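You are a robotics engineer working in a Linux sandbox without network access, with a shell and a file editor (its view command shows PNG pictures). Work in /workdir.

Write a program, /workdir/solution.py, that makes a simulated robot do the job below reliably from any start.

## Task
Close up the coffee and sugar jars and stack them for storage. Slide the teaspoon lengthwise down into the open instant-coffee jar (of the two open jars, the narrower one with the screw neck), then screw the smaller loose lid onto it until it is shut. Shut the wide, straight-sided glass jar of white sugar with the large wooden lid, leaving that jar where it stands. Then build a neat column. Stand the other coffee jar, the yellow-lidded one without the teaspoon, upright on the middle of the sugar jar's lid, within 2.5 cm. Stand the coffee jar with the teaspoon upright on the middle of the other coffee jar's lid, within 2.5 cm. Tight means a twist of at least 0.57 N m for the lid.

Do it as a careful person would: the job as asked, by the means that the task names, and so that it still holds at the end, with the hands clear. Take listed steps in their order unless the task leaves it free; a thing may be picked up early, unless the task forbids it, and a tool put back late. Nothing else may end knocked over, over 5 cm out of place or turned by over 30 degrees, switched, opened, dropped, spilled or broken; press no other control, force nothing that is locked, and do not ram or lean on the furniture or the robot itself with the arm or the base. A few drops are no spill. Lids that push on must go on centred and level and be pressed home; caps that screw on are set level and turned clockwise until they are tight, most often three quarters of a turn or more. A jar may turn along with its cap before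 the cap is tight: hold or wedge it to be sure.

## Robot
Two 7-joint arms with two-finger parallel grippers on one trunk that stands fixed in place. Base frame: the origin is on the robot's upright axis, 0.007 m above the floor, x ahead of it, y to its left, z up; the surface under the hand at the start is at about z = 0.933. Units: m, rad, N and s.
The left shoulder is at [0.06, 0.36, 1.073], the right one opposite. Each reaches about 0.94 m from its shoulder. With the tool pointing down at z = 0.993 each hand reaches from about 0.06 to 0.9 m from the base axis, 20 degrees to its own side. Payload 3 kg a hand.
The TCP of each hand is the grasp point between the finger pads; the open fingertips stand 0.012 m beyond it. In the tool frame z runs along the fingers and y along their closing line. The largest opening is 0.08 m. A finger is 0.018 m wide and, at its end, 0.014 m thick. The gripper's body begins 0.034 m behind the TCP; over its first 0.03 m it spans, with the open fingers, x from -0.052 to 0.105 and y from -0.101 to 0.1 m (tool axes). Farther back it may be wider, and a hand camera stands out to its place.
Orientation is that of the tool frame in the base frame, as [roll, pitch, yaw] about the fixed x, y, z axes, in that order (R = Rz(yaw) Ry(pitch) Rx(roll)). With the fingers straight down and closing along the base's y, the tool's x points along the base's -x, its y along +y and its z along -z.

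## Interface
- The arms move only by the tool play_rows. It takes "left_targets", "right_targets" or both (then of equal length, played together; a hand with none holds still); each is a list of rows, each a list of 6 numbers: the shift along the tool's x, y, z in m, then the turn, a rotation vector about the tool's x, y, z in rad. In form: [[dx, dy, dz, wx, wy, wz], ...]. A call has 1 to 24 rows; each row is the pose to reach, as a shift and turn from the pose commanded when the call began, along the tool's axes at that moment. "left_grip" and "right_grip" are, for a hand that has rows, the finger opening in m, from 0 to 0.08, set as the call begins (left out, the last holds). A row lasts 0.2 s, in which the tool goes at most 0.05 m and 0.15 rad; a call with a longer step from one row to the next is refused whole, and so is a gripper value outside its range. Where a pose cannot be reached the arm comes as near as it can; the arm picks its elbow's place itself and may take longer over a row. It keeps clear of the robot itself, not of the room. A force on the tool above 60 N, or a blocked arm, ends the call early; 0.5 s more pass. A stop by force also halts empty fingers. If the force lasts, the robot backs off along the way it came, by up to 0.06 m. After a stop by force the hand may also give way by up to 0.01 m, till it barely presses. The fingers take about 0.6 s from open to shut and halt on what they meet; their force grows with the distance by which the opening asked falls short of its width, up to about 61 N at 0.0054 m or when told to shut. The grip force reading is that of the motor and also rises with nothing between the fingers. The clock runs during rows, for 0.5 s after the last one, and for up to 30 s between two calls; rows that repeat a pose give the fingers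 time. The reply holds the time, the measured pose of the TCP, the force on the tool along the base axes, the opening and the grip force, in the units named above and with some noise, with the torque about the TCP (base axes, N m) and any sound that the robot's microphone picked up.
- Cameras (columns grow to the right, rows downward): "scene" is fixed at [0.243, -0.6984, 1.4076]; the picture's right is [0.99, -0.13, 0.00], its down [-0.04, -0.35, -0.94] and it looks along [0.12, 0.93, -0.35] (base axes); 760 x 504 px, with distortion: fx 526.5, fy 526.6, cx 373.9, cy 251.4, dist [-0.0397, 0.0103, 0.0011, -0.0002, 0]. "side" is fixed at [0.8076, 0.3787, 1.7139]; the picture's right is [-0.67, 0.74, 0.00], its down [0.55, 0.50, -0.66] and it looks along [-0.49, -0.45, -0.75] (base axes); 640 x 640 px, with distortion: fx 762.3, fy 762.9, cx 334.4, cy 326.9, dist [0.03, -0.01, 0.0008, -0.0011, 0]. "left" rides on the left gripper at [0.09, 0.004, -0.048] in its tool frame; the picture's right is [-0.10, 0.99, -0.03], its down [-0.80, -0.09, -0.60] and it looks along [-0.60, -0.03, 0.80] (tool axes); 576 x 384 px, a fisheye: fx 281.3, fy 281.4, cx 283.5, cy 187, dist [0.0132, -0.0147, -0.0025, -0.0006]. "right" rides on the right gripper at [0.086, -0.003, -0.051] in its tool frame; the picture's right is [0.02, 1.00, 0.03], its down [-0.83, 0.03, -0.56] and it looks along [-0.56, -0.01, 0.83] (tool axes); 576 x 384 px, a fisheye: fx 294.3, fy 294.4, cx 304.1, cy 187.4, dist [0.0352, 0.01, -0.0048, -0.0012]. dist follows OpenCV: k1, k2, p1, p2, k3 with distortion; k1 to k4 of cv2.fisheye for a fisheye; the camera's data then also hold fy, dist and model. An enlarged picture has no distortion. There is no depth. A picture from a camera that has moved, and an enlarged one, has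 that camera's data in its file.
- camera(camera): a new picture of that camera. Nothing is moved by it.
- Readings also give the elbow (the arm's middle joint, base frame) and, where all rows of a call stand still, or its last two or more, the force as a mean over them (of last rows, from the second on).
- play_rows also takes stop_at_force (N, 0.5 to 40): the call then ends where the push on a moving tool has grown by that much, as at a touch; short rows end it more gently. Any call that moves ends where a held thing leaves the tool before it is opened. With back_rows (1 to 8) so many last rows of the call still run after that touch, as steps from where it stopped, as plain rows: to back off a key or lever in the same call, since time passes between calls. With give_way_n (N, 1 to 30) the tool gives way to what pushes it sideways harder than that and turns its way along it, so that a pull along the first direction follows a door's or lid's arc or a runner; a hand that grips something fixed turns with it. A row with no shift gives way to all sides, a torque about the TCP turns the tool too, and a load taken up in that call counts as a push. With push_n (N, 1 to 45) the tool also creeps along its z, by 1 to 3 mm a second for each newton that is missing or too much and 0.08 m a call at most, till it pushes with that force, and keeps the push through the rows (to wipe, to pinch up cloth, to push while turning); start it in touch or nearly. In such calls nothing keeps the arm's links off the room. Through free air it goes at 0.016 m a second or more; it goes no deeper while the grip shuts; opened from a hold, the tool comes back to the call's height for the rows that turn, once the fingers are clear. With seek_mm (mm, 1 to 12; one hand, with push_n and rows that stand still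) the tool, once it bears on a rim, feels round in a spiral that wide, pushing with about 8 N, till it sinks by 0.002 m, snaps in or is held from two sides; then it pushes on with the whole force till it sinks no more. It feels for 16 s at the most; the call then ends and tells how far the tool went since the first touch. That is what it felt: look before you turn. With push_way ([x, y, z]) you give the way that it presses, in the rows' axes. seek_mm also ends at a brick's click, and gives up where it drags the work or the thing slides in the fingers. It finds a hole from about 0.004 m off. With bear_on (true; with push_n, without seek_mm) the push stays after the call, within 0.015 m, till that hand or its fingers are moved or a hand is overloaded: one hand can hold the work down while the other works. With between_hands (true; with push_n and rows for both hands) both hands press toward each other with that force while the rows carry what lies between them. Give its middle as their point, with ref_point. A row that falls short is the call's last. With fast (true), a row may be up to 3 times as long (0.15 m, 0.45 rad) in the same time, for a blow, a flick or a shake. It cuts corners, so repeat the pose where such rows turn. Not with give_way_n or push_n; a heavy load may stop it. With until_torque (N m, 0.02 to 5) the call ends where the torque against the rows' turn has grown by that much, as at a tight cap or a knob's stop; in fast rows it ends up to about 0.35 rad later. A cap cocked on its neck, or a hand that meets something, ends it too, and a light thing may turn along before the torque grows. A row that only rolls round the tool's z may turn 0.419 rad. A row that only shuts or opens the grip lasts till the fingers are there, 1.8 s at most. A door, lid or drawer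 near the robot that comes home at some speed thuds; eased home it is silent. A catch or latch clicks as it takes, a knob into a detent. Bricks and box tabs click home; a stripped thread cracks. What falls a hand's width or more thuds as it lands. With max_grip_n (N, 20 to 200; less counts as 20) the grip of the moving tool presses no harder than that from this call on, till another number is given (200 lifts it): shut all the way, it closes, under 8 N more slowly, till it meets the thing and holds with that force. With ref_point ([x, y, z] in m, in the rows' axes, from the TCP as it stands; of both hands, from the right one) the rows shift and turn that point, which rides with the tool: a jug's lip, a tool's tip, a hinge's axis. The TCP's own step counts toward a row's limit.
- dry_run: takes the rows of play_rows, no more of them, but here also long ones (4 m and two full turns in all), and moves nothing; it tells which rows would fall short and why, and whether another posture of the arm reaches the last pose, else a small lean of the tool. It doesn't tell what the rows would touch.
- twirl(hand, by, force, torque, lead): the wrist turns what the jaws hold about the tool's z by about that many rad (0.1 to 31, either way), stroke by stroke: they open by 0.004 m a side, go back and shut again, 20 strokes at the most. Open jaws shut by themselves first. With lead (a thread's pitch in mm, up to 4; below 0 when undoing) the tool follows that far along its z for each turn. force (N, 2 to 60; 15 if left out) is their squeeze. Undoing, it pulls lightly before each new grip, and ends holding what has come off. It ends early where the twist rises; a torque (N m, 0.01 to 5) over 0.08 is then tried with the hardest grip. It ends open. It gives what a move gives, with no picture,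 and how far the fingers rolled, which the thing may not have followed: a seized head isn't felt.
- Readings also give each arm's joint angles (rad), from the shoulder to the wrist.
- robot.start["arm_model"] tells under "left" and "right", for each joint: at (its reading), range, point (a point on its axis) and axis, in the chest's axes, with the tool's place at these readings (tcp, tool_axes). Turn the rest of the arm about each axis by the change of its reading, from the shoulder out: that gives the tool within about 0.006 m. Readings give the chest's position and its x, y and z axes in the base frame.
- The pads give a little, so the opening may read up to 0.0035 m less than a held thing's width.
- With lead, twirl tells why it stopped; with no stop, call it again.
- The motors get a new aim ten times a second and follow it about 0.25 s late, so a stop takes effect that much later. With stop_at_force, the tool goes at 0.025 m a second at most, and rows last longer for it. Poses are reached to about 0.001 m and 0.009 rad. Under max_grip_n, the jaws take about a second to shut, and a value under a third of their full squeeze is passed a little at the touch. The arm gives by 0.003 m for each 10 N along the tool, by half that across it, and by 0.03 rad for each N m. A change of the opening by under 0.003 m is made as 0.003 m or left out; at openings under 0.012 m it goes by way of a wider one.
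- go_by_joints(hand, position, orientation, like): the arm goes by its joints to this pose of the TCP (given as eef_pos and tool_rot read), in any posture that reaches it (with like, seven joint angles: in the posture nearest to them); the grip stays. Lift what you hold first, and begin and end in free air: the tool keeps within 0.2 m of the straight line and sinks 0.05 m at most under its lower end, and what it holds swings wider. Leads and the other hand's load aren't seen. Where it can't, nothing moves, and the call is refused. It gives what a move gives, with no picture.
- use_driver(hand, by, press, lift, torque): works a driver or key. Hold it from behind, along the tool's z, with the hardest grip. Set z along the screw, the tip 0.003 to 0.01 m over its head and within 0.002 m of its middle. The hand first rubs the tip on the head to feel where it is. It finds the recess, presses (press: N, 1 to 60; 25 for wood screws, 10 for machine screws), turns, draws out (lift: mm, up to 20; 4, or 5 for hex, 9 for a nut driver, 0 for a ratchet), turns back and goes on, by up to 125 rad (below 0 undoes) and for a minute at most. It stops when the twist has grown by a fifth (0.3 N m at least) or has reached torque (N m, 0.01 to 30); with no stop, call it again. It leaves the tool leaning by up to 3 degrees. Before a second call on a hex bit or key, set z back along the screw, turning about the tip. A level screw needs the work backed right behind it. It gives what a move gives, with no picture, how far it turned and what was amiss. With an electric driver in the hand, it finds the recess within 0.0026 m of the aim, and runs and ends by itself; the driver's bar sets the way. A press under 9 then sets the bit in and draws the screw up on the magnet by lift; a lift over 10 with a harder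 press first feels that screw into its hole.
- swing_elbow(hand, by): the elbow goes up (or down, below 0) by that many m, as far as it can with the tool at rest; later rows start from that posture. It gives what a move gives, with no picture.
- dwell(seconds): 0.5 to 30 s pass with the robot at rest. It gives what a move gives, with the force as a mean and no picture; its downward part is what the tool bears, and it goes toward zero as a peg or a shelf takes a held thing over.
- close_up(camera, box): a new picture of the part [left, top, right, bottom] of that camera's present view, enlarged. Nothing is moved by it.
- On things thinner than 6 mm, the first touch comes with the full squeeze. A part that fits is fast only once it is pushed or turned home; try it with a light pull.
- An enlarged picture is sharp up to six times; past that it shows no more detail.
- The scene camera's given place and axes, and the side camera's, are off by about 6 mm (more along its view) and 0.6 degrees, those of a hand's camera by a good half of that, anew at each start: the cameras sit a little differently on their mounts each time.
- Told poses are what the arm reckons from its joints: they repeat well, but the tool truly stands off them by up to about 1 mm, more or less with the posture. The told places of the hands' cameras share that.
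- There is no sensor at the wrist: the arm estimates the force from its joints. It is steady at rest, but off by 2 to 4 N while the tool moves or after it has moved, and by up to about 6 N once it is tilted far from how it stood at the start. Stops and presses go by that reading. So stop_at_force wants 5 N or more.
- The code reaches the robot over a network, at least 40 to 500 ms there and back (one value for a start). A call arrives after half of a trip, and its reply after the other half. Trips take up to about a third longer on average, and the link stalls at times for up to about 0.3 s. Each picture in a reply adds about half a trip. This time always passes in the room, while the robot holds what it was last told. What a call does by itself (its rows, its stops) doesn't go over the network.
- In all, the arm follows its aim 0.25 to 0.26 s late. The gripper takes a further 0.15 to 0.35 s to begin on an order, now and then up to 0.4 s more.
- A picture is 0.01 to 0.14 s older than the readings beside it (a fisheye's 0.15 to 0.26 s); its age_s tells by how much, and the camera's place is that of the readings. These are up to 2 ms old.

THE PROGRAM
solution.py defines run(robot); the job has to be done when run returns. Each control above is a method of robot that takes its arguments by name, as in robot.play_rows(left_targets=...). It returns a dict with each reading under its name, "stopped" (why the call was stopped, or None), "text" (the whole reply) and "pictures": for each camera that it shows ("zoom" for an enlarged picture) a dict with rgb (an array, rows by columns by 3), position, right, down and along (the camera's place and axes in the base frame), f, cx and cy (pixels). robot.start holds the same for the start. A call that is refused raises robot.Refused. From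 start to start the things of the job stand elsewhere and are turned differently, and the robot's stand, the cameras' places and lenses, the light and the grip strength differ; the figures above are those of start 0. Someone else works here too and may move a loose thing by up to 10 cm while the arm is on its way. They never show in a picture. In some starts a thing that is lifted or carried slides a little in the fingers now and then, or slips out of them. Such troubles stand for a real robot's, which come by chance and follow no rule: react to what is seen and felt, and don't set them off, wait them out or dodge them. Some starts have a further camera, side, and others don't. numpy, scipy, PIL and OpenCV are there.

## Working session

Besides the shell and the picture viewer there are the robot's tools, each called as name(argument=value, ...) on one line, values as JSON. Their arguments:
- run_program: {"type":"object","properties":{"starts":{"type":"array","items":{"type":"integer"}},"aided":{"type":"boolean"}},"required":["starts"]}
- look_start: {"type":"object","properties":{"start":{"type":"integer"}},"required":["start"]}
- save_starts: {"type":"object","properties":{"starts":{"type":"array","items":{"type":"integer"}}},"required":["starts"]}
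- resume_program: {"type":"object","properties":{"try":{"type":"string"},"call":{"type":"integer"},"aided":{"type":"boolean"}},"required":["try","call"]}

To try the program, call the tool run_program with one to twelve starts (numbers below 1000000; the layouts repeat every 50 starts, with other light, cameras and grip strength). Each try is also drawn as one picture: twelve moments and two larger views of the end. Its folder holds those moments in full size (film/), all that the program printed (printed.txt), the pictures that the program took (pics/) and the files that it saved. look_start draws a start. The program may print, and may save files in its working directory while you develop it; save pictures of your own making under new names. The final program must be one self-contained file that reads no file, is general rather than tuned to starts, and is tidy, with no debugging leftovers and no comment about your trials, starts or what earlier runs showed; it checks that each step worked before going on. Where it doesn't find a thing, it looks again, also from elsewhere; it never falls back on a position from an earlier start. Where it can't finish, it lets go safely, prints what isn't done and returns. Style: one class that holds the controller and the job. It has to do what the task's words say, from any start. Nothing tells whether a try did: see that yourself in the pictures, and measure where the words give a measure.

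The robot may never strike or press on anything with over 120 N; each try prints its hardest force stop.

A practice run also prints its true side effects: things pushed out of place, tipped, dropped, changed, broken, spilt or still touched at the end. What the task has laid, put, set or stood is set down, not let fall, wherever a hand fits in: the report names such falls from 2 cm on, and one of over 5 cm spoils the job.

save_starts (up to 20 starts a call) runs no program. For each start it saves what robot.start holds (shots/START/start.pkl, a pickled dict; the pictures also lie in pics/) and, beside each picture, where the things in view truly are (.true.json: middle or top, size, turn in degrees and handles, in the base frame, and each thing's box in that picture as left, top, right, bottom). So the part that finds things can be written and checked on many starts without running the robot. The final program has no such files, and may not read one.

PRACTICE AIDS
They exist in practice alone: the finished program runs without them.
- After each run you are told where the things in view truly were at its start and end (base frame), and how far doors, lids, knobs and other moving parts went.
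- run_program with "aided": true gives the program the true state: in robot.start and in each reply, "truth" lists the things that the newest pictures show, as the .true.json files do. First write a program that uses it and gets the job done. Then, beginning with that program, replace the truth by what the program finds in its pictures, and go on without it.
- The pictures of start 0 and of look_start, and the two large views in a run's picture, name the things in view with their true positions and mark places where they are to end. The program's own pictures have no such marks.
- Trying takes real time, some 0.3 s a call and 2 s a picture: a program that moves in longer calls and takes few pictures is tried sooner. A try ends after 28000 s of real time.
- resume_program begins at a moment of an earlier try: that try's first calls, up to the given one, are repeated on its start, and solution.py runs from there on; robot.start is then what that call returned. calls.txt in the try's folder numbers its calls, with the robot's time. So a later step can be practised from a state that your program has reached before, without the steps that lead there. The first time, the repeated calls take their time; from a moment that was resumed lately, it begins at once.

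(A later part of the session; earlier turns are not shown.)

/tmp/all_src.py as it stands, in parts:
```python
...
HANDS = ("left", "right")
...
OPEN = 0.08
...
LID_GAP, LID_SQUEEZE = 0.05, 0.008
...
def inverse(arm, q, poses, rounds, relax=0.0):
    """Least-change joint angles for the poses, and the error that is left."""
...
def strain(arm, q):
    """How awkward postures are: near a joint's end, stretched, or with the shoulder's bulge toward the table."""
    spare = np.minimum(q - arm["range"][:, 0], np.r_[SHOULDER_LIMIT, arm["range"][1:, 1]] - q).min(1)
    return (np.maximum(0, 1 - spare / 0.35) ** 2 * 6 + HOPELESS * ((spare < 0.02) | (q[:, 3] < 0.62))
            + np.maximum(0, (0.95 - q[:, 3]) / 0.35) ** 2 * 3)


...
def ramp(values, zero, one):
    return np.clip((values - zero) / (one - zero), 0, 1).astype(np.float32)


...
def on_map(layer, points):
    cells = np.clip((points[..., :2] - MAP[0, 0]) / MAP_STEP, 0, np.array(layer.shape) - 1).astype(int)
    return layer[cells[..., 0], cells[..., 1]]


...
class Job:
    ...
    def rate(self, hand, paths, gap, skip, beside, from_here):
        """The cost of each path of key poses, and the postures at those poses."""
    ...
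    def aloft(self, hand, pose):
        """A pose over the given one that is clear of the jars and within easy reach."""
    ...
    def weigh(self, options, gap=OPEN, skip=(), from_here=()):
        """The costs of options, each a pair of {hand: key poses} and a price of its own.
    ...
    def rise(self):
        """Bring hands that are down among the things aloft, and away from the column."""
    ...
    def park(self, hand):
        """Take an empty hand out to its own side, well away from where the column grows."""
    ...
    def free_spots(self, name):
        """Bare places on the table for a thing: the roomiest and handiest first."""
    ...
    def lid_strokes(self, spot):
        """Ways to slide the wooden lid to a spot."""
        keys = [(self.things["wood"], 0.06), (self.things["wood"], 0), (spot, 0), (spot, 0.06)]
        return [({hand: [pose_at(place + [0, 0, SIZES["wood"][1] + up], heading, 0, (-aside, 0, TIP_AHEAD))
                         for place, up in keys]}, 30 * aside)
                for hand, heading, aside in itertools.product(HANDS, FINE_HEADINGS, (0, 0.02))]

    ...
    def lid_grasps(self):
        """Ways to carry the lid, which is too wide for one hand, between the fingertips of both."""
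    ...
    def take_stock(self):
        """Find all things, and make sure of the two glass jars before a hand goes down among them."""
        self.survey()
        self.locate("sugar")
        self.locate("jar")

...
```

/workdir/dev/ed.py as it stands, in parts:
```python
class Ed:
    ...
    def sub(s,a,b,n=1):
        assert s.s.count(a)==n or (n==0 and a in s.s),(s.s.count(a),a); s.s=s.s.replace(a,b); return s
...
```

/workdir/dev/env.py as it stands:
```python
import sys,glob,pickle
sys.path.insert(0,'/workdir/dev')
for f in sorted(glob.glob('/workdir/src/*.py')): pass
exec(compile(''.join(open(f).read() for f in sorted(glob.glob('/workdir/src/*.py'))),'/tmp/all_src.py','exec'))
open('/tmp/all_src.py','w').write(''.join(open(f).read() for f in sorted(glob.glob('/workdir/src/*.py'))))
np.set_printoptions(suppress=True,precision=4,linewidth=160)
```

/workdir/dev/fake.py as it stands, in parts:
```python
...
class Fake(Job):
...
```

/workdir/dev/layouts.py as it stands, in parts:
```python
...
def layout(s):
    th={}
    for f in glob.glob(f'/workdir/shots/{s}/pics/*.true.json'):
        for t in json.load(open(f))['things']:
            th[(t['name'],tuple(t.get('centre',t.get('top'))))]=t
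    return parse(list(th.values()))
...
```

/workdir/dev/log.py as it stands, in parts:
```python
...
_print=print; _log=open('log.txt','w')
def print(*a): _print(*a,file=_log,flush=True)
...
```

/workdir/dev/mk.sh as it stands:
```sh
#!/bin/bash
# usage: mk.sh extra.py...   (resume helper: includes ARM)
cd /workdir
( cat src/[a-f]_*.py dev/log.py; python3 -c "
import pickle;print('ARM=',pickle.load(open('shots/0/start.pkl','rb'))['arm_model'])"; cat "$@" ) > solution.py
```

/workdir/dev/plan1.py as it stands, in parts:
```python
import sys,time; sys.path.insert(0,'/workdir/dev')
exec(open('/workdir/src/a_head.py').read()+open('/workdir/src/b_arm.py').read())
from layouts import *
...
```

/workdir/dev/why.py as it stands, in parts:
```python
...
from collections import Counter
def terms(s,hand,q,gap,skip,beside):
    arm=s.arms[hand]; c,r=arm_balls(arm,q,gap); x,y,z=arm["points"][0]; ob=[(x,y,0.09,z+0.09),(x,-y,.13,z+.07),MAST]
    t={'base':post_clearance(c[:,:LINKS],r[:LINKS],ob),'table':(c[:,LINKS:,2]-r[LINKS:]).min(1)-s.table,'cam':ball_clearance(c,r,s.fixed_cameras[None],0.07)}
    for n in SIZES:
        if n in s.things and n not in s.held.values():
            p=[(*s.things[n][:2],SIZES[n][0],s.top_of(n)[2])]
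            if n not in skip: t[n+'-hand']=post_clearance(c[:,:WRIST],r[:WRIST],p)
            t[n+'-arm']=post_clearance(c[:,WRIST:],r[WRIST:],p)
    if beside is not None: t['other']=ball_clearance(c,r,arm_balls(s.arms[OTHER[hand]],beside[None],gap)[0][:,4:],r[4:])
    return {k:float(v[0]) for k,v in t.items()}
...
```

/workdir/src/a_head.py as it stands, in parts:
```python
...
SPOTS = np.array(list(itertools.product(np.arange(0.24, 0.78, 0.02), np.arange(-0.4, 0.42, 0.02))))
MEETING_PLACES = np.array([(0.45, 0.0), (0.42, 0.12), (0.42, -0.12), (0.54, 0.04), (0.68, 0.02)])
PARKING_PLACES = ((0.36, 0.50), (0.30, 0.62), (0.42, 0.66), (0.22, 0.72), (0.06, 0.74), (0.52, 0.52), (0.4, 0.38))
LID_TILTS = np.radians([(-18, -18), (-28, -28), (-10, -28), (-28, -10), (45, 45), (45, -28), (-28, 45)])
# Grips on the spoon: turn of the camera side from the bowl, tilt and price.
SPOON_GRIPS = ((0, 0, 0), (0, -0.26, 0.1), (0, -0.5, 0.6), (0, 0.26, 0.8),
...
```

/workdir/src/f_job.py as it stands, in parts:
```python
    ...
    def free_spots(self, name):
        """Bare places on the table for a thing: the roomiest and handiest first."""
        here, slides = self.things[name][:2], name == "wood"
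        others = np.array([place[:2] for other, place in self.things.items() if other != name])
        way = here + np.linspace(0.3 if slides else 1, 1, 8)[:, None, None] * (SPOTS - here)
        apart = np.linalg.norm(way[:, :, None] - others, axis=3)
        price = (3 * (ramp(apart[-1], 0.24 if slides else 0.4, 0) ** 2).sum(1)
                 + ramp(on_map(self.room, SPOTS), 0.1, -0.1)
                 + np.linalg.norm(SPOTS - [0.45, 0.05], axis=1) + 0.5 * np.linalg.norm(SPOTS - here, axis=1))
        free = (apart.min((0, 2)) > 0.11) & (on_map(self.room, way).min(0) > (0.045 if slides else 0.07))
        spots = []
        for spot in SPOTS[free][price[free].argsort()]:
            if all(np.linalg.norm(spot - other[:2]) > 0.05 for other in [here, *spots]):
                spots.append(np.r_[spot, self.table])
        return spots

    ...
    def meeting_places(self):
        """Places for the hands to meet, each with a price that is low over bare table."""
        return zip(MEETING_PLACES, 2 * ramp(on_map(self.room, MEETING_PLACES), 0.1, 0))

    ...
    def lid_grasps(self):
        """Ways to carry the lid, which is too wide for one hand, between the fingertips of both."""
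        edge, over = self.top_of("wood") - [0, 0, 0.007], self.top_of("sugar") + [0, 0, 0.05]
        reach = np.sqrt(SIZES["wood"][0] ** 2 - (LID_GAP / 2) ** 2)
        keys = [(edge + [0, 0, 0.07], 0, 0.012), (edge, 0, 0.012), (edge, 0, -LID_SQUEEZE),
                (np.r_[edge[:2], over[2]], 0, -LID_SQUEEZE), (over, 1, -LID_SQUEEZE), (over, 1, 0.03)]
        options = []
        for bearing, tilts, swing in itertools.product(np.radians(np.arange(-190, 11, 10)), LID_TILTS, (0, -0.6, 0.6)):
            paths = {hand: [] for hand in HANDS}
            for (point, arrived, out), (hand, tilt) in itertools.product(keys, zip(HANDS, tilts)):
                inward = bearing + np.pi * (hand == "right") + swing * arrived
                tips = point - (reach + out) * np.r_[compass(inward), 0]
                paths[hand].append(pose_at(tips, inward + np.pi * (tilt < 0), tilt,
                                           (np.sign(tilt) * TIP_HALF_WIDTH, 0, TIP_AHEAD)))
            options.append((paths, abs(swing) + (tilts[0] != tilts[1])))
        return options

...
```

```bash
cd /workdir && ls runs/076_start46 runs/076_start46/film; cat dev/layouts.py; python3 - <<'EOF'
import sys; sys.path.insert(0,'dev')
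from layouts import layout
import numpy as np
for k in range(50):
    L=layout(k)
    print(k,' '.join(f"{n[:2]}({L[n][0]:.2f},{L[n][1]:+.2f})" for n in ('wood','sugar','full','jar','spoon','cap') if n in L),round(L['T'],3))
EOF
```

```text
runs/076_start46:
calls.txt
film
film.png
pics
printed.txt
solution.py

runs/076_start46/film:
00_0s.png
01_34s.png
02_60s.png
03_102s.png
04_146s.png
05_187s.png
06_268s.png
07_332s.png
08_461s.png
09_640s.png
10_710s.png
11_809s.png
import json,pickle,glob,numpy as np
def layout(s):
    th={}
    for f in glob.glob(f'/workdir/shots/{s}/pics/*.true.json'):
        for t in json.load(open(f))['things']:
            th[(t['name'],tuple(t.get('centre',t.get('top'))))]=t
    return parse(list(th.values()))
def parse(th):
    L={'clutter':[]}
    tops=[t['centre'][:2] for t in th if t['name']=='lid' and 'centre' in t and t['centre'][2]>1.03]
    for t in th:
        if 'centre' not in t or 'size' not in t: continue
        c=np.array(t['centre'])
        if t['name']=='teaspoon': L['spoon']=np.r_[c[:2],np.radians(t['yaw'])]
        elif t['name']=='coffee jar':
            L['full' if any(np.hypot(*(c[:2]-p))<0.01 for p in tops) else 'jar']=c[:2]
        elif t['name'].startswith('glass'): L['sugar']=c[:2]; L['T']=t['foot_top_z'][0]
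        elif t['name']=='lid':
            if t['size'][0]>0.08: L['wood']=c[:2]
            elif c[2]<1.0: L['cap']=c[:2]
        else: L['clutter'].append(t)
    return L
0 wo(0.33,-0.11) su(0.55,-0.05) fu(0.55,+0.13) ja(0.37,+0.17) sp(0.36,-0.01) 0.933
1 wo(0.32,-0.19) su(0.55,-0.23) fu(0.54,-0.03) ja(0.37,+0.09) sp(0.31,-0.09) ca(0.56,+0.15) 0.937
2 wo(0.34,-0.19) su(0.57,-0.12) fu(0.53,+0.03) ja(0.31,+0.10) sp(0.35,-0.03) 0.94
3 wo(0.42,-0.19) su(0.55,-0.12) fu(0.71,+0.20) ja(0.32,+0.19) sp(0.40,+0.01) ca(0.59,+0.20) 0.944
4 wo(0.48,-0.16) su(0.67,-0.18) fu(0.69,+0.06) ja(0.56,+0.15) sp(0.42,-0.02) ca(0.65,+0.23) 0.933
5 wo(0.29,-0.22) su(0.43,-0.17) fu(0.54,-0.09) ja(0.41,+0.08) sp(0.32,+0.06) ca(0.52,+0.14) 0.942
6 wo(0.32,-0.16) su(0.45,-0.15) fu(0.49,+0.04) ja(0.30,+0.22) sp(0.27,+0.01) 0.947
7 wo(0.28,-0.09) su(0.44,-0.09) fu(0.49,+0.12) ja(0.35,+0.17) sp(0.25,+0.28) ca(0.48,+0.29) 0.936
8 wo(0.32,-0.12) su(0.56,-0.13) fu(0.51,+0.04) ja(0.30,+0.10) sp(0.35,+0.25) 0.937
9 wo(0.51,-0.17) su(0.63,-0.17) fu(0.72,+0.02) ja(0.55,+0.27) sp(0.48,+0.08) 0.946
10 wo(0.25,-0.13) su(0.36,-0.27) fu(0.49,-0.04) ja(0.31,+0.20) sp(0.34,+0.04) ca(0.45,+0.27) 0.93
11 wo(0.60,-0.12) su(0.70,-0.26) fu(0.80,+0.10) ja(0.61,+0.17) sp(0.54,-0.00) 0.939
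12 wo(0.34,-0.10) su(0.50,-0.13) fu(0.56,+0.13) ja(0.43,+0.16) sp(0.31,+0.22) ca(0.50,+0.28) 0.95
13 wo(0.52,-0.24) su(0.73,-0.23) fu(0.69,-0.08) ja(0.64,+0.04) sp(0.49,+0.13) 0.94
14 wo(0.32,-0.17) su(0.53,-0.14) fu(0.55,+0.03) ja(0.39,+0.20) sp(0.29,+0.05) 0.934
15 wo(0.31,-0.19) su(0.47,-0.22) fu(0.56,-0.05) ja(0.35,+0.10) sp(0.35,-0.03) ca(0.55,+0.16) 0.933
16 wo(0.31,-0.17) su(0.44,-0.29) fu(0.55,+0.08) ja(0.27,+0.13) sp(0.36,-0.00) 0.931
17 wo(0.33,-0.17) su(0.54,-0.14) fu(0.58,+0.00) ja(0.35,+0.25) sp(0.32,+0.01) 0.935
18 wo(0.30,-0.10) su(0.42,-0.01) fu(0.51,+0.16) ja(0.22,+0.18) sp(0.26,+0.00) ca(0.47,+0.30) 0.937
19 wo(0.28,-0.19) su(0.34,-0.33) fu(0.49,-0.04) ja(0.31,+0.20) sp(0.22,+0.05) 0.943
20 wo(0.28,-0.16) su(0.34,-0.37) fu(0.54,-0.02) ja(0.31,+0.11) sp(0.24,-0.02) 0.934
21 wo(0.46,-0.14) su(0.60,-0.02) fu(0.72,+0.04) ja(0.43,+0.16) sp(0.40,-0.01) 0.947
22 wo(0.34,-0.18) su(0.48,-0.14) fu(0.53,+0.00) ja(0.40,+0.24) sp(0.31,+0.15) ca(0.55,+0.22) 0.949
23 wo(0.30,-0.12) su(0.51,-0.11) fu(0.47,+0.05) ja(0.29,+0.33) sp(0.26,+0.17) ca(0.48,+0.27) 0.935
24 wo(0.50,-0.16) su(0.65,-0.12) fu(0.79,-0.03) ja(0.61,+0.11) sp(0.48,+0.12) 0.931
25 wo(0.30,-0.12) su(0.53,-0.15) fu(0.53,+0.10) ja(0.38,+0.18) sp(0.28,+0.11) ca(0.52,+0.26) 0.932
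26 wo(0.31,-0.20) su(0.37,-0.37) fu(0.53,-0.01) ja(0.42,+0.17) sp(0.32,+0.10) 0.931
27 wo(0.28,-0.19) su(0.45,-0.20) fu(0.49,+0.10) ja(0.33,+0.12) sp(0.21,+0.15) ca(0.48,+0.20) 0.941
28 wo(0.33,-0.16) su(0.47,-0.12) fu(0.58,+0.03) ja(0.27,+0.08) sp(0.42,+0.11) ca(0.50,+0.21) 0.944
29 wo(0.33,-0.10) su(0.50,-0.10) fu(0.55,+0.09) ja(0.27,+0.12) sp(0.30,+0.03) ca(0.52,+0.29) 0.944
30 wo(0.36,-0.13) su(0.45,-0.29) fu(0.57,+0.09) ja(0.38,+0.17) sp(0.30,+0.01) ca(0.53,+0.26) 0.937
31 wo(0.30,-0.17) su(0.53,-0.14) fu(0.56,+0.01) ja(0.42,+0.16) sp(0.40,+0.03) 0.944
32 wo(0.35,-0.15) su(0.58,-0.14) fu(0.59,-0.01) ja(0.49,+0.11) sp(0.36,+0.02) ca(0.56,+0.24) 0.93
33 wo(0.33,-0.13) su(0.53,-0.14) fu(0.56,+0.07) ja(0.45,+0.23) sp(0.29,+0.07) 0.931
34 wo(0.37,-0.16) su(0.55,-0.18) fu(0.56,+0.05) ja(0.41,+0.06) sp(0.30,+0.19) 0.937
35 wo(0.31,-0.22) su(0.34,-0.39) fu(0.54,-0.16) ja(0.30,+0.10) sp(0.37,-0.05) ca(0.54,+0.13) 0.932
36 wo(0.28,-0.11) su(0.36,-0.26) fu(0.50,-0.04) ja(0.27,+0.02) sp(0.22,+0.20) 0.94
37 wo(0.27,-0.18) su(0.46,-0.12) fu(0.50,+0.10) ja(0.36,+0.15) sp(0.23,+0.10) ca(0.47,+0.21) 0.947
38 wo(0.34,-0.19) su(0.54,-0.17) fu(0.56,-0.01) ja(0.36,+0.27) sp(0.34,+0.05) 0.946
39 wo(0.32,-0.20) su(0.40,-0.33) fu(0.58,-0.05) ja(0.40,+0.16) sp(0.32,-0.07) 0.941
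40 wo(0.33,-0.11) su(0.46,+0.06) fu(0.58,+0.07) ja(0.24,+0.13) sp(0.32,-0.03) 0.933
41 wo(0.35,-0.09) su(0.36,-0.24) fu(0.55,+0.05) ja(0.30,+0.15) sp(0.33,+0.01) ca(0.54,+0.27) 0.936
42 wo(0.41,-0.18) su(0.62,-0.15) fu(0.65,-0.01) ja(0.54,+0.10) sp(0.44,-0.04) 0.944
43 wo(0.34,-0.20) su(0.56,-0.21) fu(0.59,+0.01) ja(0.47,+0.14) sp(0.34,+0.02) 0.935
44 wo(0.49,-0.17) su(0.64,-0.17) fu(0.73,+0.04) ja(0.47,+0.13) sp(0.52,-0.03) ca(0.72,+0.20) 0.932
45 wo(0.29,-0.12) su(0.50,-0.07) fu(0.53,+0.09) ja(0.35,+0.11) sp(0.31,+0.01) ca(0.51,+0.24) 0.935
46 wo(0.68,-0.10) su(0.74,-0.24) fu(0.87,+0.05) ja(0.69,+0.18) sp(0.66,+0.05) 0.946
47 wo(0.28,-0.13) su(0.32,-0.26) fu(0.52,-0.00) ja(0.44,+0.14) sp(0.37,+0.03) ca(0.48,+0.23) 0.936
48 wo(0.33,-0.16) su(0.35,-0.33) fu(0.51,-0.07) ja(0.41,+0.12) sp(0.30,+0.07) 0.939
49 wo(0.46,-0.17) su(0.55,+0.00) fu(0.66,+0.02) ja(0.49,+0.17) sp(0.38,+0.13) 0.942
```

```bash
cd /workdir && cat > dev/t_far.py <<'EOF'
import sys; ARGS=sys.argv[1:]; __name__='m'
exec(open('/workdir/dev/fake.py').read())
j=Fake(46); j.take_stock(); 
del j.things['spoon'],j.looks['spoon'],j.things['cap'],j.looks['cap']; j.looks['jar']='full'
j.things['jar'][:2]=[.68,.36]
j.rise(); [j.park(h) for h in HANDS]
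for hand in HANDS:
  for t in [-28,-18,-10,30,45,60,70,80]:
    LID_TILTS=np.radians([(t,t)])
    o=[({hand:p[hand]},c) for p,c in j.lid_grasps()]; c,_=j.weigh(o,LID_GAP,('wood',))
    for s in range(3): _print(hand,t,s,' '.join('  .' if v>50 else f'{v:3.0f}' for v in c[s::3]))
EOF
python3 dev/t_far.py
```

```text
left -28 0   .   .   .   .   .   .   .   .   .   .   .   .   .   .   .   .   .   .   .   .   .
left -28 1   .   .   .   .   .   .   .   .   .   .   .   .   .   .   .   .   .   .   .   .   .
left -28 2   .   .   .   .   .   .   .   .   .   .   .   .   .   .   .   .   .   .   .   .   .
left -18 0   .   .   .   .   .   .   .   .   .   .   .   .   .   .   .   .   .   .   .   .   .
left -18 1   .   .   .   .   .   .   .   .   .   .   .   .   .   .   .   .   .   .   .   .   .
left -18 2   .   .   .   .   .   .   .   .   .   .   .   .   .   .   .   .   .   .   .   .   .
left -10 0   .   .   .   .   .   .   .   .   .   .   .   .   .   .   .   .   .   .   .   .   .
left -10 1   .   .   .   .   .   .   .   .   .   .   .   .   .   .   .   .   .   .   .   .   .
left -10 2   .   .   .   .   .   .   .   .   .   .   .   .   .   .   .   .   .   .   .   .   .
left 30 0   .   .   .   .   .   .   .   .   .   .   .   .   .   .   4   3   .   .   .   .   .
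left 30 1   .   .   .   .   .   .   .   .   .   .   .   .   .   .   .   .   .   .   4   4   .
left 30 2   .   .   .   .   .   .   .   .   .   .   .   .   .   .   .   .   .   .   .   .   .
left 45 0   .   .   .   .   .   .   .   .   .   .   .   .   2   1   1   1   1   1   1   .   .
left 45 1   .   .   .   .   .   .   .   .   .   .   .   .   .   .   .   .   3   1   1   1   1
left 45 2   .   .   .   .   .   .   .   .   .   .   .   .   2   1   2   2   .   .   .   .   .
left 60 0   .   .   .   .   .   .   .   .   .   .   4   2   4   .   .   .   1   1   1   1   .
left 60 1   .   .   .   .   .   .   .   .   .   .   .   .   .   .   .   .   2   1   1   1   1
left 60 2   .   .   .   .   .   .   .   .   .   7   .   .   .   .   .   .   2   .   .   .   .
left 70 0   .   .   .   .   .   .   .   .   .   .   2   1   1   .   .   .   3   1   1   1   2
left 70 1   .   .   .   .   .   .   .   .   .   .   .   .   .   .   .   .   .   .   2   2   2
left 70 2   .   .   .   .   .   .   .   .   .   5   2   .   .   .   .   .   4   .   .   .   .
left 80 0   .   .   .   .   .   .   .   .   .   .   7   2   1   .   .   .   .   2   2   2   5
left 80 1   .   .   .   .   .   .   .   .   .   .   .   .   .   .   .   .   .   .   5   3   6
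left 80 2   .   .   .   .   .   .   .   .   .   .   7   4   .   .   .   .   .   .   .   .   .
right -28 0   0   0   0   0   3   .   .   .   .   .   .   .   .   .   .   .   .   .   .   .   .
right -28 1   1   1   1   1   4   .   .   .   .   .   .   .   .   .   .   .   .   .   .   .   .
right -28 2   1   1   1   1   4   .   .   .   .   .   .   .   .   .   .   .   .   .   .   .   .
right -18 0   0   0   0   1   6   .   .   .   .   .   .   .   .   .   .   .   .   .   .   .   .
right -18 1   1   1   1   2   6   .   .   .   .   .   .   .   .   .   .   .   .   .   .   .   .
right -18 2   1   1   1   2   6   .   .   .   .   .   .   .   .   .   .   .   .   .   .   .   .
right -10 0   0   0   0   2   8   .   .   .   .   .   .   .   .   .   .   .   .   .   .   .   .
right -10 1   1   1   1   3   8   .   .   .   .   .   .   .   .   .   .   .   .   .   .   .   .
right -10 2   1   1   1   3   8   .   .   .   .   .   .   .   .   .   .   .   .   .   .   .   .
right 30 0   0   0   0   2   .   .   .   .   .   .   .   .   .   .   .   .   .   .   .   .   .
right 30 1   1   1   1   1   5   .   .   .   .   .   .   .   .   .   .   .   .   .   .   .   .
right 30 2   5   .   .   .   .   .   .   .   .   .   .   .   .   .   .   .   .   .   .   .   .
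right 45 0   0   0   1   .   .   .   .   .   .   .   .   .   .   .   .   .   .   .   .   .   .
right 45 1   1   1   1   .   .   .   .   .   .   .   .   .   .   .   .   .   .   .   .   .   .
right 45 2   .   .   .   .   .   .   .   .   .   .   .   .   .   .   .   .   .   .   .   .   .
right 60 0   1   1   .   .   .   .   .   .   .   .   .   .   .   .   .   .   .   .   .   .   .
right 60 1   1   1   1   .   .   .   .   .   .   .   .   .   .   .   .   .   .   .   .   .   .
right 60 2   .   .   .   .   .   .   .   .   .   .   .   .   .   .   .   .   .   .   .   .   .
right 70 0   1   1   .   .   .   .   .   .   .   .   .   .   .   .   .   .   .   .   .   .   .
right 70 1   1   1   3   .   .   .   .   .   .   .   .   .   .   .   .   .   .   .   .   .   .
right 70 2   .   .   .   .   .   .   .   .   .   .   .   .   .   .   .   .   .   .   .   .   .
right 80 0   1   2   .   .   .   .   .   .   .   .   .   .   .   .   .   .   .   .   .   .   .
right 80 1   2   2   4   .   .   .   .   .   .   .   .   .   .   .   .   .   .   .   .   .   .
right 80 2   .   .   .   .   .   .   .   .   .   .   .   .   .   .   .   .   .   .   .   .   .
```

```bash
cd /workdir && cat > dev/t_far.py <<'EOF'
import sys; ARGS=sys.argv[1:]; __name__='m'
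exec(open('/workdir/dev/fake.py').read())
j=Fake(46); j.take_stock(); 
del j.things['spoon'],j.looks['spoon'],j.things['cap'],j.looks['cap']; j.looks['jar']='full'
j.things['jar'][:2]=[.68,.36]
j.rise(); [j.park(h) for h in HANDS]
_print(j.L['edge'],[(t['name'],np.round(t['centre'][:2],2).tolist()) for t in j.L['clutter']])
cv2.imwrite('/tmp/m.png',np.uint8(np.clip(np.hstack([j.room,j.to_clutter])*2000,0,255)))
was=j.things['wood']
for s in j.free_spots('wood')[:12]:
    j.things['wood']=was
    a=j.weigh(j.lid_strokes(s),OPEN,('wood',))[0].min()
    j.things['wood']=s
    c=j.weigh(j.lid_grasps(),LID_GAP,('wood',))[0]
    _print(s.round(2),round(a,1),round(c.min(),1),c.argmin()//21*10-190,c.argmin()//3%7,c.argmin()%3)
EOF
python3 dev/t_far.py
```

```text
0.5711171142306144 []
[ 0.66 -0.02  0.95] 0.3 100.5 -180 4 0
[0.66 0.04 0.95] 0.3 100.6 -60 4 0
[0.66 0.1  0.95] 0.3 100.5 0 4 0
[0.68 0.16 0.95] 1.2 100.5 10 4 0
[ 0.72 -0.04  0.95] 0.4 100.6 -160 4 0
[0.72 0.12 0.95] 1.2 100.6 -50 4 0
[0.72 0.02 0.95] 0.5 100.6 -50 4 0
[0.74 0.18 0.95] 1.2 100.6 -40 4 0
[0.64 0.2  0.95] 1.3 100.3 10 1 0
[ 0.64 -0.14  0.95] 0.7 100.6 -170 4 0
[0.7  0.22 0.95] 1.6 100.5 10 4 0
[ 0.76 -0.08  0.95] 0.7 100.6 -150 1 0
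```

View /tmp/m.png

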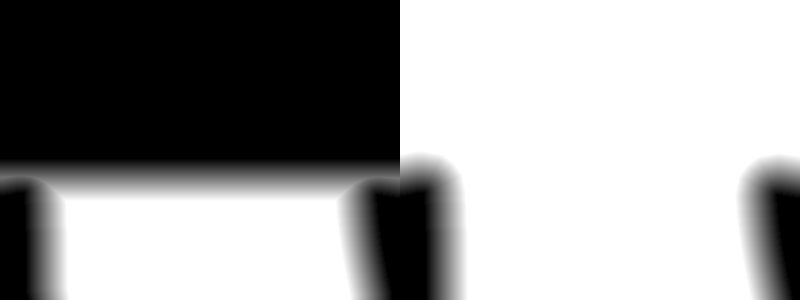

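View /workdir/runs/076_start46/film.png

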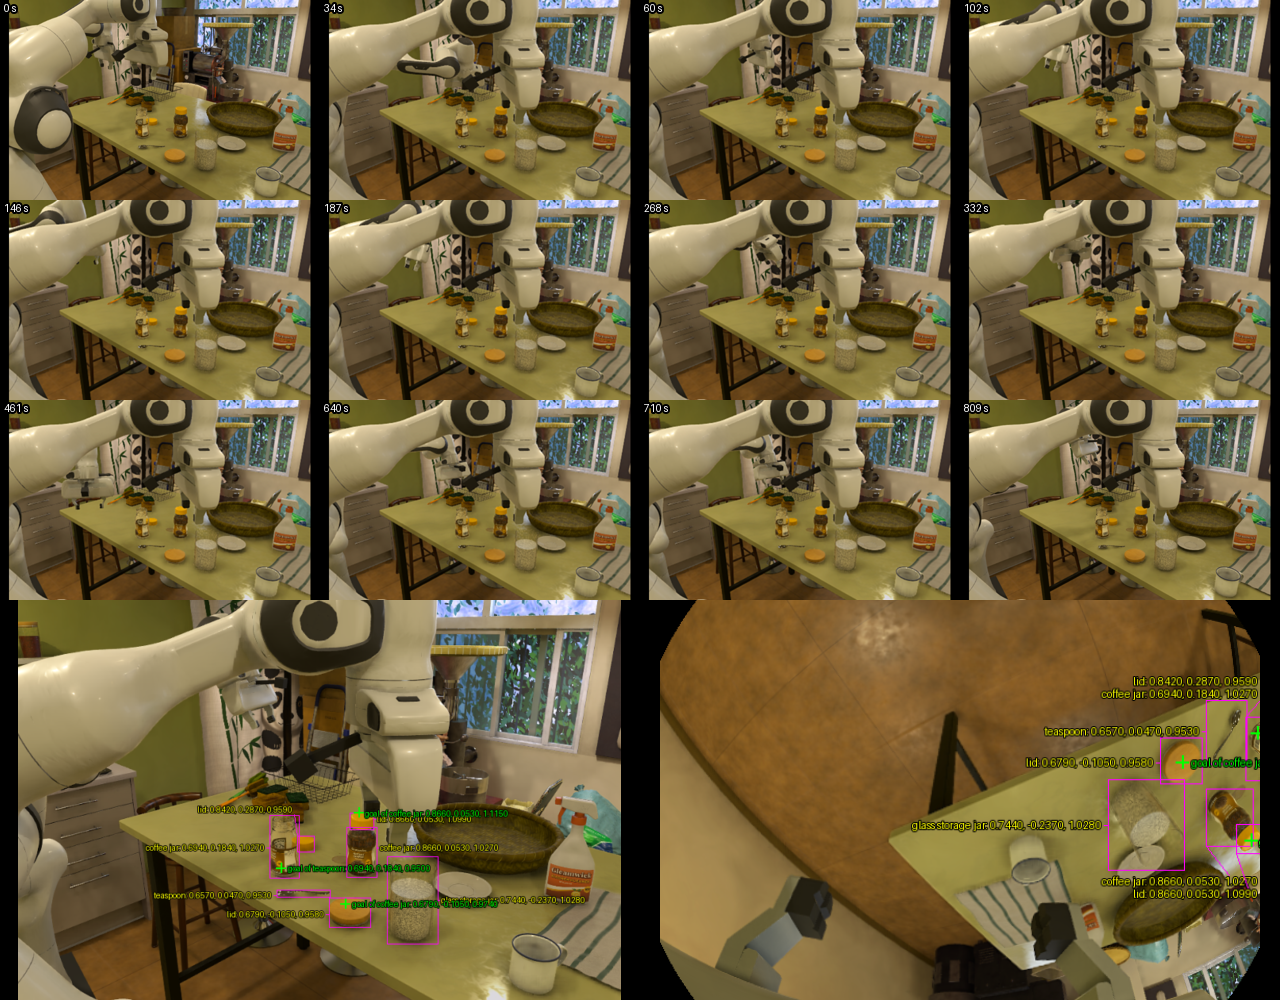

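```bash
cd /workdir && cat > dev/t_far.py <<'EOF'
import sys; ARGS=sys.argv[1:]; __name__='m'
exec(open('/workdir/dev/fake.py').read())
j=Fake(46); j.take_stock(); 
del j.things['spoon'],j.looks['spoon'],j.things['cap'],j.looks['cap']; j.looks['jar']='full'
j.things['jar'][:2]=[.68,.36];j.things['wood'][:2]=[.66,.06]
j.rise(); [j.park(h) for h in HANDS]
_print('          ',' '.join(f'{b//10:3d}' for b in range(-190,11,10)))
for hand in HANDS:
  for t in [-28,-10,30,45,60,75][2*(hand=='left'):]:
    LID_TILTS=np.radians([(t,t)])
    o=[({hand:p[hand]},c) for p,c in j.lid_grasps()]; c,_=j.weigh(o,LID_GAP,('wood',))
    for s in range(3): _print(f'{hand:5}{t:3} {s}',' '.join('  .' if v>50 else f'{v:3.0f}' for v in c[s::3]))
EOF
python3 dev/t_far.py
```

```text
           -19 -18 -17 -16 -15 -14 -13 -12 -11 -10  -9  -8  -7  -6  -5  -4  -3  -2  -1   0   1
left  30 0   .   .   .   .   .   .   .   .   .   .   .   .   .   .   .   .   .   .   .   .   .
left  30 1   .   .   .   .   .   .   .   .   .   .   .   .   .   .   .   .   .   .   3   4   .
left  30 2   .   .   .   .   .   .   .   .   .   .   .   .   .   .   .   .   .   .   .   .   .
left  45 0   .   .   .   .   .   .   .   .   .   .   .   .   .   .   .   .   .   1   1   .   .
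left  45 1   .   .   .   .   .   .   .   .   .   .   .   .   .   .   .   .   .   4   1   1   1
left  45 2   .   .   .   .   .   .   .   .   .   .   .   .   .   .   .   .   .   .   .   .   .
left  60 0   .   .   .   .   .   .   .   .   .   .   .   .   4   7   .   .   .   .   1   1   .
left  60 1   .   .   .   .   .   .   .   .   .   .   .   .   .   .   .   .   .   .   2   2   1
left  60 2   .   .   .   .   .   .   .   .   .   .   .   .   .   .   .   .   .   .   .   .   .
left  75 0   .   .   .   .   .   .   .   .   .   .   .   .   1   1   .   .   .   .   1   1   2
left  75 1   .   .   .   .   .   .   .   .   .   .   .   .   .   3   .   .   .   .   2   2   2
left  75 2   .   .   .   .   .   .   .   .   .   .   .   .   .   .   .   .   .   .   .   .   .
right-28 0   0   0   0   0   0   0   0   0   0   0   0   0   .   .   .   .   .   .   .   .   .
right-28 1   1   1   1   1   1   1   1   1   1   1   1   1   1   2   .   .   .   .   .   .   .
right-28 2   1   1   1   1   1   1   1   1   2   .   .   .   .   .   .   .   .   .   .   .   .
right-10 0   0   0   0   0   0   0   0   0   0   0   0   0   1   .   .   .   .   .   .   .   .
right-10 1   1   1   1   1   1   1   1   1   1   1   1   1   1   1   .   .   .   .   .   .   .
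right-10 2   1   1   1   1   1   1   1   1   1   .   .   .   .   .   .   .   .   .   .   .   .
right 30 0   0   0   0   2   .   .   .   .   .   6   1   0   .   .   .   .   .   .   .   .   .
right 30 1   1   1   1   1   1   1   5   .   3   .   5   1   1   3   .   .   .   .   .   .   .
right 30 2   5   .   .   .   .   .   .   .   .   .   .   .   .   .   .   .   .   .   .   .   .
right 45 0   0   0   0   .   .   .   .   .   5   1   5   .   .   .   .   .   .   .   .   .   .
right 45 1   1   1   1   1   1   2   .   .   .   4   6   .   .   .   .   .   .   .   .   .   .
right 45 2   .   .   .   .   .   .   .   .   5   .   .   .   .   .   .   .   .   .   .   .   .
right 60 0   1   1   .   4   .   .   .   .   1   2   .   .   .   .   .   .   .   .   .   .   .
right 60 1   1   1   1   1   3   .   .   .   1   1   .   .   .   .   .   .   .   .   .   .   .
right 60 2   .   .   .   .   .   .   .   .   3   .   .   .   .   .   .   .   .   .   .   .   .
right 75 0   1   1   .   .   .   .   .   .   7   .   .   .   .   .   .   .   .   .   .   .   .
right 75 1   1   1   1   2   .   .   .   .   2   3   .   .   .   .   .   .   .   .   .   .   .
right 75 2   .   .   .   .   .   .   .   .   .   .   .   .   .   .   .   .   .   .   .   .   .
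```

```bash
cd /workdir && cat > dev/t_far.py <<'EOF'
import sys; ARGS=sys.argv[1:]; __name__='m'
exec(open('/workdir/dev/fake.py').read())
j=Fake(46); j.take_stock(); 
del j.things['spoon'],j.looks['spoon'],j.things['cap'],j.looks['cap']; j.looks['jar']='full'
j.things['jar'][:2]=[.68,.36];j.things['wood'][:2]=[.66,.06]
j.rise(); [j.park(h) for h in HANDS]
src=open('/workdir/dev/why.py').read(); exec(src[src.index('def terms'):src.index('old=Job')])
np.set_printoptions(linewidth=200,precision=2,suppress=True)
_print(j.arms['left']['range'].T)
LID_TILTS=np.radians([(45,45)]); hand='left'
O=j.lid_grasps(); fp=first_posture
for b in (-80,-70,-50):
  p=O[(b+190)//10*3][0][hand]; P=np.array([[j.aloft(hand,p[0]),*p,j.aloft(hand,p[-1])]])
  for sw in (0,-.7,.7):
    first_posture=lambda a,p,w: fp(a,p,0*w+sw)
    c,q=j.rate(hand,P,LID_GAP,('wood',),None,False); q=q[0]
    for k in range(len(q)):
        t=terms(j,hand,q[k:k+1],LID_GAP,('wood',),None); m=min(t,key=t.get); miss=inverse(j.arms[hand],q[k:k+1],P[0,k:k+1],0)[1][0]; s=strain(j.arms[hand],q[k:k+1])[0]
        if miss>0.002 or s>99 or t[m]<0.004 or k==len(q)-1: _print(b,sw,c,k,q[k],round(miss,3),round(s),m,round(t[m],3)); break
EOF
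python3 dev/t_far.py
```

```text
[[-2.86 -1.73 -2.86  0.1  -2.86 -0.58 -3.65]
 [ 2.86  1.73  2.86  3.04  2.86  3.12  2.08]]
-80 0 [106.03] 5 [0.53 0.73 0.08 0.98 0.63 0.94 2.07] 0.031 106 sugar-hand 0.05
-80 -0.7 [109.05] 5 [ 0.79  0.98 -0.56  0.63  1.12  1.16  2.08] 0.001 108 sugar-hand 0.04
-80 0.7 [206.35] 5 [0.06 0.6  0.65 1.34 0.32 0.79 2.08] 0.093 106 sugar-hand 0.094
-70 0 [206.44] 5 [0.44 0.45 0.16 1.45 0.63 0.69 2.08] 0.093 106 sugar-hand 0.095
-70 -0.7 [206.59] 5 [ 0.9   0.68 -0.46  1.13  0.96  0.87  2.08] 0.031 106 sugar-hand 0.05
-70 0.7 [105.81] 5 [-0.26  0.32  0.83  1.76  0.49  0.61  2.06] 0.185 105 full-hand 0.1
-50 0 [100.89] 0 [ 1.61 -0.49 -1.1   2.12 -0.2   0.53 -3.49] 0.0 125 cam 0.084
-50 -0.7 [100.94] 0 [ 1.83 -0.76 -1.21  2.08 -0.69  0.65 -3.16] 0.0 142 cam 0.125
-50 0.7 [100.72] 0 [ 0.87 -0.22 -0.46  2.1   0.46  0.57 -3.65] 0.057 106 cam 0.118
```

```bash
cd /workdir && cat dev/ed.py && python3 - <<'EOF'
import sys; sys.path.insert(0,'dev')
from ed import Ed
with Ed('src/a_head.py') as e:
    e.sub('''LID_TILTS = np.radians([(-18, -18), (-28, -28), (-10, -28), (-28, -10), (45, 45), (45, -28), (-28, 45)])
''','''# Grips on the wooden lid: the tilts of the left and right hand, and what they gain on the way to the jar.
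LID_TILTS = np.radians([(-18, -18, 0, 0), (-28, -28, 0, 0), (-10, -28, 0, 0), (-28, -10, 0, 0), (45, 45, 0, 0),
                        (45, -28, 0, 0), (-28, 45, 0, 0), (-28, -10, -22, 0), (-10, -28, 0, -22)])
''')
with Ed('src/f_job.py') as e:
    e.sub('''            for (point, arrived, out), (hand, tilt) in itertools.product(keys, zip(HANDS, tilts)):
''','''            for (point, arrived, out), (hand, tilt, gain) in itertools.product(keys, zip(HANDS, tilts, tilts[2:])):
''')
    e.sub('''inward + np.pi * (tilt < 0), tilt,
''','''inward + np.pi * (tilt < 0), tilt + gain * arrived,
''')
    e.sub('abs(swing) + (tilts[0] != tilts[1])))','abs(swing) + (tilts[0] != tilts[1]) + 3 * tilts[2:].any()))')
    e.sub('2 * ramp(on_map(self.room, MEETING_PLACES), 0.1, 0)','5 * ramp(on_map(self.room, MEETING_PLACES), 0.1, 0) ** 2')
    e.sub('''                 + np.linalg.norm(SPOTS - [0.45, 0.05], axis=1) + 0.5 * np.linalg.norm(SPOTS - here, axis=1))
''','''                 + np.linalg.norm(SPOTS - [0.45, 0.05], axis=1) + 0.5 * np.linalg.norm(SPOTS - here, axis=1))
        if self.looks[name] == "jar":  # either hand may have to reach the open jar
            price += sum(ramp(np.linalg.norm(SPOTS - arm["points"][0, :2], axis=1), 0.75, 0.85)
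                         for arm in self.arms.values())
''')
EOF
time python3 dev/fake.py 46 49 11 13
```

```text
class Ed:
    def __init__(s,p): s.p='/workdir/'+p; s.s=open(s.p).read()
    def sub(s,a,b,n=1):
        assert s.s.count(a)==n or (n==0 and a in s.s),(s.s.count(a),a); s.s=s.s.replace(a,b); return s
    def between(s,a,b,new):
        i=s.s.index(a); j=s.s.index(b,i) if b else len(s.s); s.s=s.s[:i]+new+s.s[j:]; return s
    def __enter__(s): return s
    def __exit__(s,t,*a):
        if t is None: open(s.p,'w').write(s.s)
46 e0.57 ok | DRAG SHIFT-jar table:10 OFF {'jar', 'spoon'}
49 e0.33 ok | SHIFT-jar SHIFT-jar
11 e0.45 ok | unseen-cap:50 unseen-sugar:50 DRAG
13 e0.41 ok | unseen-sugar:50 DRAG
real	2m22.941s
user	3m58.553s
sys	0m2.694s
```

```bash
cd /workdir && cat dev/log.py dev/seeing.py dev/res.py dev/r17.py; dev/mk.sh dev/seeing.py; tail -5 solution.py; python3 -m pyflakes solution.py
```

```text
# ======== dev only
import pickle, time
np.set_printoptions(suppress=True, precision=4, linewidth=200)
_print=print; _log=open('log.txt','w')
def print(*a): _print(*a,file=_log,flush=True)
def say(*a): _print(*a); print(*a)
class Logged(Job):
    VERBOSE=True
    def __init__(s, robot):
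        s.n=0; s.tr={}; s.inhand={}; s.t0=time.process_time(); s.data=[]
        super().__init__(robot)
        s.track(robot.start)
    def note(s,purpose,costs):
        print(f'  plan {purpose}: best {costs.min():.2f} ok {(costs<50).sum()}/{len(costs)} cpu {time.process_time()-s.t0:.0f}')
    def track(s,rep):
        th=[t for t in rep.get('truth') or [] if 'centre' in t and 'size' in t]
        tops=[t['top'][:2] for t in rep.get('truth') or [] if t['name']=='coffee jar' and 'top' in t]
        new={}
        val=lambda t: np.r_[t['centre'],t['yaw'],t['tilt'],t['foot_top_z']]
        for t in th:
            c=np.array(t['centre'])
            if t['name']=='teaspoon': new['spoon']=val(t)
            elif t['name'].startswith('glass'): new['sugar']=val(t)
            elif t['name']=='lid' and max(t['size'])>0.09: new['wood']=val(t)
        js=[t for t in th if t['name']=='coffee jar']
        for t in js:
            c=np.array(t['centre'])
            if 'jar' in s.tr and 'full' in s.tr:
                if len(js)==2:
                    o=np.array([u for u in js if u is not t][0]['centre']); d=lambda a,k: np.linalg.norm(a-s.tr[k][:3])**0.5
                    k='jar' if d(c,'jar')+d(o,'full')<d(c,'full')+d(o,'jar') else 'full'
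                else: k='jar' if np.linalg.norm(c-s.tr['jar'][:3])<np.linalg.norm(c-s.tr['full'][:3]) else 'full'
            else: k='jar' if any(np.hypot(*(c[:2]-p))<0.01 for p in tops) else 'full'
            new[k]=val(t)
        f=new.get('full',s.tr.get('full'))
        for t in th:
            if t['name']=='lid' and max(t['size'])<0.09 and f is not None and np.linalg.norm(np.array(t['centre'])-f[:3]-[0,0,0.072])>0.035: new['cap']=val(t)
        out=[]
        for k,v in new.items():
            o=s.tr.get(k)
            if o is None or np.abs(v[:3]-o[:3]).max()>0.0005 or np.abs(v[3:5]-o[3:5]).max()>0.5:
                rel=''
                for h in HANDS:
                    d=(v[:3]-s.reading(h,'eef_pos'))@s.tool_axes(h)
                    if np.linalg.norm(d)<0.11: rel+=f' in {h[0]} {(d*1000).round(0)}'
                out.append(f'      ~ {k} {v[:3]} yaw {v[3]:.0f} tilt {v[4]:.0f} z {v[5:]}{rel}')
            s.tr[k]=v
            for h in HANDS:
                d=(v[:3]-s.reading(h,'eef_pos'))@s.tool_axes(h); key=(k,h)
                if s.held.get(h)==k or (k=='wood' and np.linalg.norm(d)<0.07 and np.linalg.norm(s.reading(h,'contact_force')[:2])>7):
                    if key in s.inhand and np.linalg.norm(d-s.inhand[key])>0.0035 and v[5]-s.table>0.005: say(f'  slide {s.n} {k} {h[0]} {((d-s.inhand[key])*1000).round(0)} tilt {v[4]:.0f} h {v[5]-s.table:.2f}')
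                    s.inhand[key]=d
                else: s.inhand.pop(key,None)
            if o is not None and np.linalg.norm(v[:2]-o[:2])>0.004 and k in s.things and k not in s.held.values() and not getattr(s,'dragging',0) and not (k=='wood' and any(a=='wood' for a,b in s.inhand)):
                say(f'  moved {s.n} {k} {((v-o)[:3]*1000).round(0)} yaw {v[3]-o[3]:.0f} tilt {v[4]:.0f} hands {[round(float(np.linalg.norm(o[:3]-s.reading(h,"eef_pos"))),2) for h in HANDS]}')
        if out: print('\n'.join(out))
    def call(s,control,**a):
        s.n+=1
        try: rep=super().call(control,**a)
        except s.robot.Refused as e:
            print(s.n,control,'REFUSED',e,a if control!='play_rows' else ''); raise
        hs=[h for h in HANDS if h+'_targets' in a or a.get('hand')==h]
        if len(s.held)==2: hs=HANDS
        r=s.reading
        txt=' | '.join(f"{h[0]} {r(h,'eef_pos')} h{np.degrees(s.measured(h)[3]):.0f} t{np.degrees(s.measured(h)[4]):.0f} F{r(h,'contact_force')} Tz {r(h,'torque')[2]} g {r(h,'finger_gap')}" for h in hs)
        for l in rep['text'].split('\n'):
            if 'heard' in l and (s.lid_caught is False or 'snap' not in l): say('  ',s.n,l)
        extra=[l for l in rep['text'].split('\n') if 'heard' in l or 'reach' in l or (control=='twirl' and not l.startswith(('left_','right_','chest','head')))]
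        print(s.n,f"{rep.get('t',0):.0f}s",control[:6],txt,('STOP '+rep['stopped'][:150]) if rep['stopped'] else '',extra or '')
        if rep['stopped'] and 'limit' in rep['stopped']: print('   joints',[r(h,'joint angles') for h in hs])
        s.track(rep)
        return rep
class Seeing(Logged):
    """vision in control, truth only for the log"""
    KEEP=True
    def err(s,name):
        if name not in s.tr or name not in s.things: return '?'
        v=s.tr[name]; e=(s.things[name]-np.r_[v[:2],v[5]])*1000
        return ' '.join('%.1f'%x for x in e)+(' yaw %.1f'%np.degrees(wrap(s.yaws['spoon']-np.radians(v[3]))) if name=='spoon' else '')
    def seen(s,view,name,change,q): print(f'    fit {name} {(change*1000).round(1)} q {q:.2f}'); s.lastq=q; s.lastc=change
    def voted(s,name,m):
        i=np.unravel_index(m.argmax(),m.shape); d=np.linalg.norm(MAP-MAP[i],axis=-1)
        s.votes.append(f'{name[:2]}{name[-2:] if name[-2:]!=name[:2] else str()} {m[i]:.2f}/{(m*(d>0.06)).max():.2f}')
    def find_things(s,p,lost):
        s.votes=[]; r=super().find_things(p,lost)
        print('  survey',s.n,len(p),*s.votes,r); print('    errs',' | '.join(k+' '+s.err(k) for k in s.things))
        s.surveys=getattr(s,'surveys',0)+1
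        if (r or s.surveys>1) and s.surveys<6: say('  survey',s.n,len(p),*s.votes,r)
        return r
    def picture(s,hand,point=None,radius=0):
        p=super().picture(hand,point,radius)
        if s.KEEP:
            import inspect
            f=inspect.stack()[1]
            pickle.dump(dict(n=s.n,pic=dict(p,rgb=cv2.imencode('.png',p['rgb'])[1]),tag=getattr(s,'tag',None) or f.function,name=f.frame.f_locals.get('name'),tr=dict(s.tr),things=dict(s.things),mount=dict(s.mount),table=s.table,held=dict(s.held),looks=dict(s.looks),yaw=s.yaws.get('spoon'),yaws=dict(s.yaws),tcp=s.reading(hand,'eef_pos')),open('pics.pkl','ab'))
        return p
    def locate(s,name):
        super().locate(name); print('  located',name,s.err(name))
    def still_there(s,hand,name):
        ok=super().still_there(hand,name)
        (print if ok else say)(f'  there? {s.n} {name} {ok} {(s.lastc*1000).round(1)} q {s.lastq:.2f} true err',s.err(name))
        return ok
    def snap(s,tag,hand,point=None,radius=0,name=None):
        s.tag=tag; s.picture(hand,point,radius); s.tag=None
    def tip(s,hand,d): return s.reading(hand,'eef_pos')+s.tool_axes(hand)@np.array(d,float)
    def hand_over(s,giver,end,way):
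        h=super().hand_over(giver,end,way); s.snap('taken',h)
        v=s.tr['spoon']; print('  spoon in hand',((v[:3]-s.reading(h,'eef_pos'))@s.tool_axes(h)*1000).round(0)); return h
    def correct(s,slopes,error,noise):
        t=s.table; ok=super().correct(slopes,error,noise)
        if 'table' in slopes: print('  felt',error,ok,'table err before %.1f after %.1f'%((t-s.tr['sugar'][5])*1e3,(s.table-s.tr['sugar'][5])*1e3))
        elif not ok: print('    gate refused',error)
        return ok
    def drag_lid(s,spot):
        say('  drag',s.n,spot[:2]); super().drag_lid(spot); s.dragging=0
    def touch_down(s,hand,*a):
        import inspect
        s.dragging=inspect.stack()[1].function=='drag_lid'; return super().touch_down(hand,*a)
    def push_down(s,hand):
        super().push_down(hand); (print if s.lid_caught else say)('  pressed',s.reading(hand,'contact_force')[2],'caught',s.lid_caught)
    def carry(s,name,foot,make_room=True):
        if not make_room: say('  shift',s.n,name,foot[:2])
        super().carry(name,foot,make_room)
    def lift(s,hand,height):
        g=s.reading(hand,'finger_gap'); k=s.held[hand]
        try: super().lift(hand,height)
        finally: s.lifts=getattr(s,'lifts','')+f" {k[0]}{np.degrees(s.aim[hand][4]):.0f}:{(s.reading(hand,'finger_gap')-g)*1e4:.0f}"
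    def floor(s,v): s.floors=getattr(s,'floors',[])+[int(v*1000)]
    def report(s):
        for c in ('scene','side'):
            with contextlib.suppress(s.robot.Refused): s.call('camera',camera=c)
        t=s.tr; d=lambda a,b: ((t[a][:3]-t[b][:3])*1000).round(0).astype(int).tolist() if a in t and b in t else None
        say('END',s.n,'caught',s.lid_caught,'wood',d('wood','sugar'),'full',d('full','wood'),'jar',d('jar','full'),'cap',d('cap','jar'),'spoon',d('spoon','jar'),getattr(s,'floors',0),getattr(s,'lifts',''))
def run(robot):
    j=Seeing(robot); j.run(); j.report()
def resumed(robot,cls=None):
    """a job object for a resumed try"""
    robot.start['arm_model']=ARM
    st=dict(robot.start); st.update(robot.dwell(seconds=0.5)); pics={}; truth=[]
    for c in ('scene','left','right'):
        r=robot.camera(camera=c); pics.update(r['pictures']); truth=r.get('truth')
    st['pictures']=pics; st['truth']=truth; robot.start.update(st)
    return (cls or Seeing)(robot)
def run(robot):
    j=resumed(robot)
    say({k:j.tr[k].round(3).tolist() for k in ('full','wood','sugar') if k in j.tr})
    for h in HANDS: say(h,j.measured(h),j.reading(h,'finger_gap'),j.reading(h,'contact_force'))
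            with contextlib.suppress(s.robot.Refused): s.call('camera',camera=c)
        t=s.tr; d=lambda a,b: ((t[a][:3]-t[b][:3])*1000).round(0).astype(int).tolist() if a in t and b in t else None
        say('END',s.n,'caught',s.lid_caught,'wood',d('wood','sugar'),'full',d('full','wood'),'jar',d('jar','full'),'cap',d('cap','jar'),'spoon',d('spoon','jar'),getattr(s,'floors',0),getattr(s,'lifts',''))
def run(robot):
    j=Seeing(robot); j.run(); j.report()
python3.13: No module named pyflakes
```

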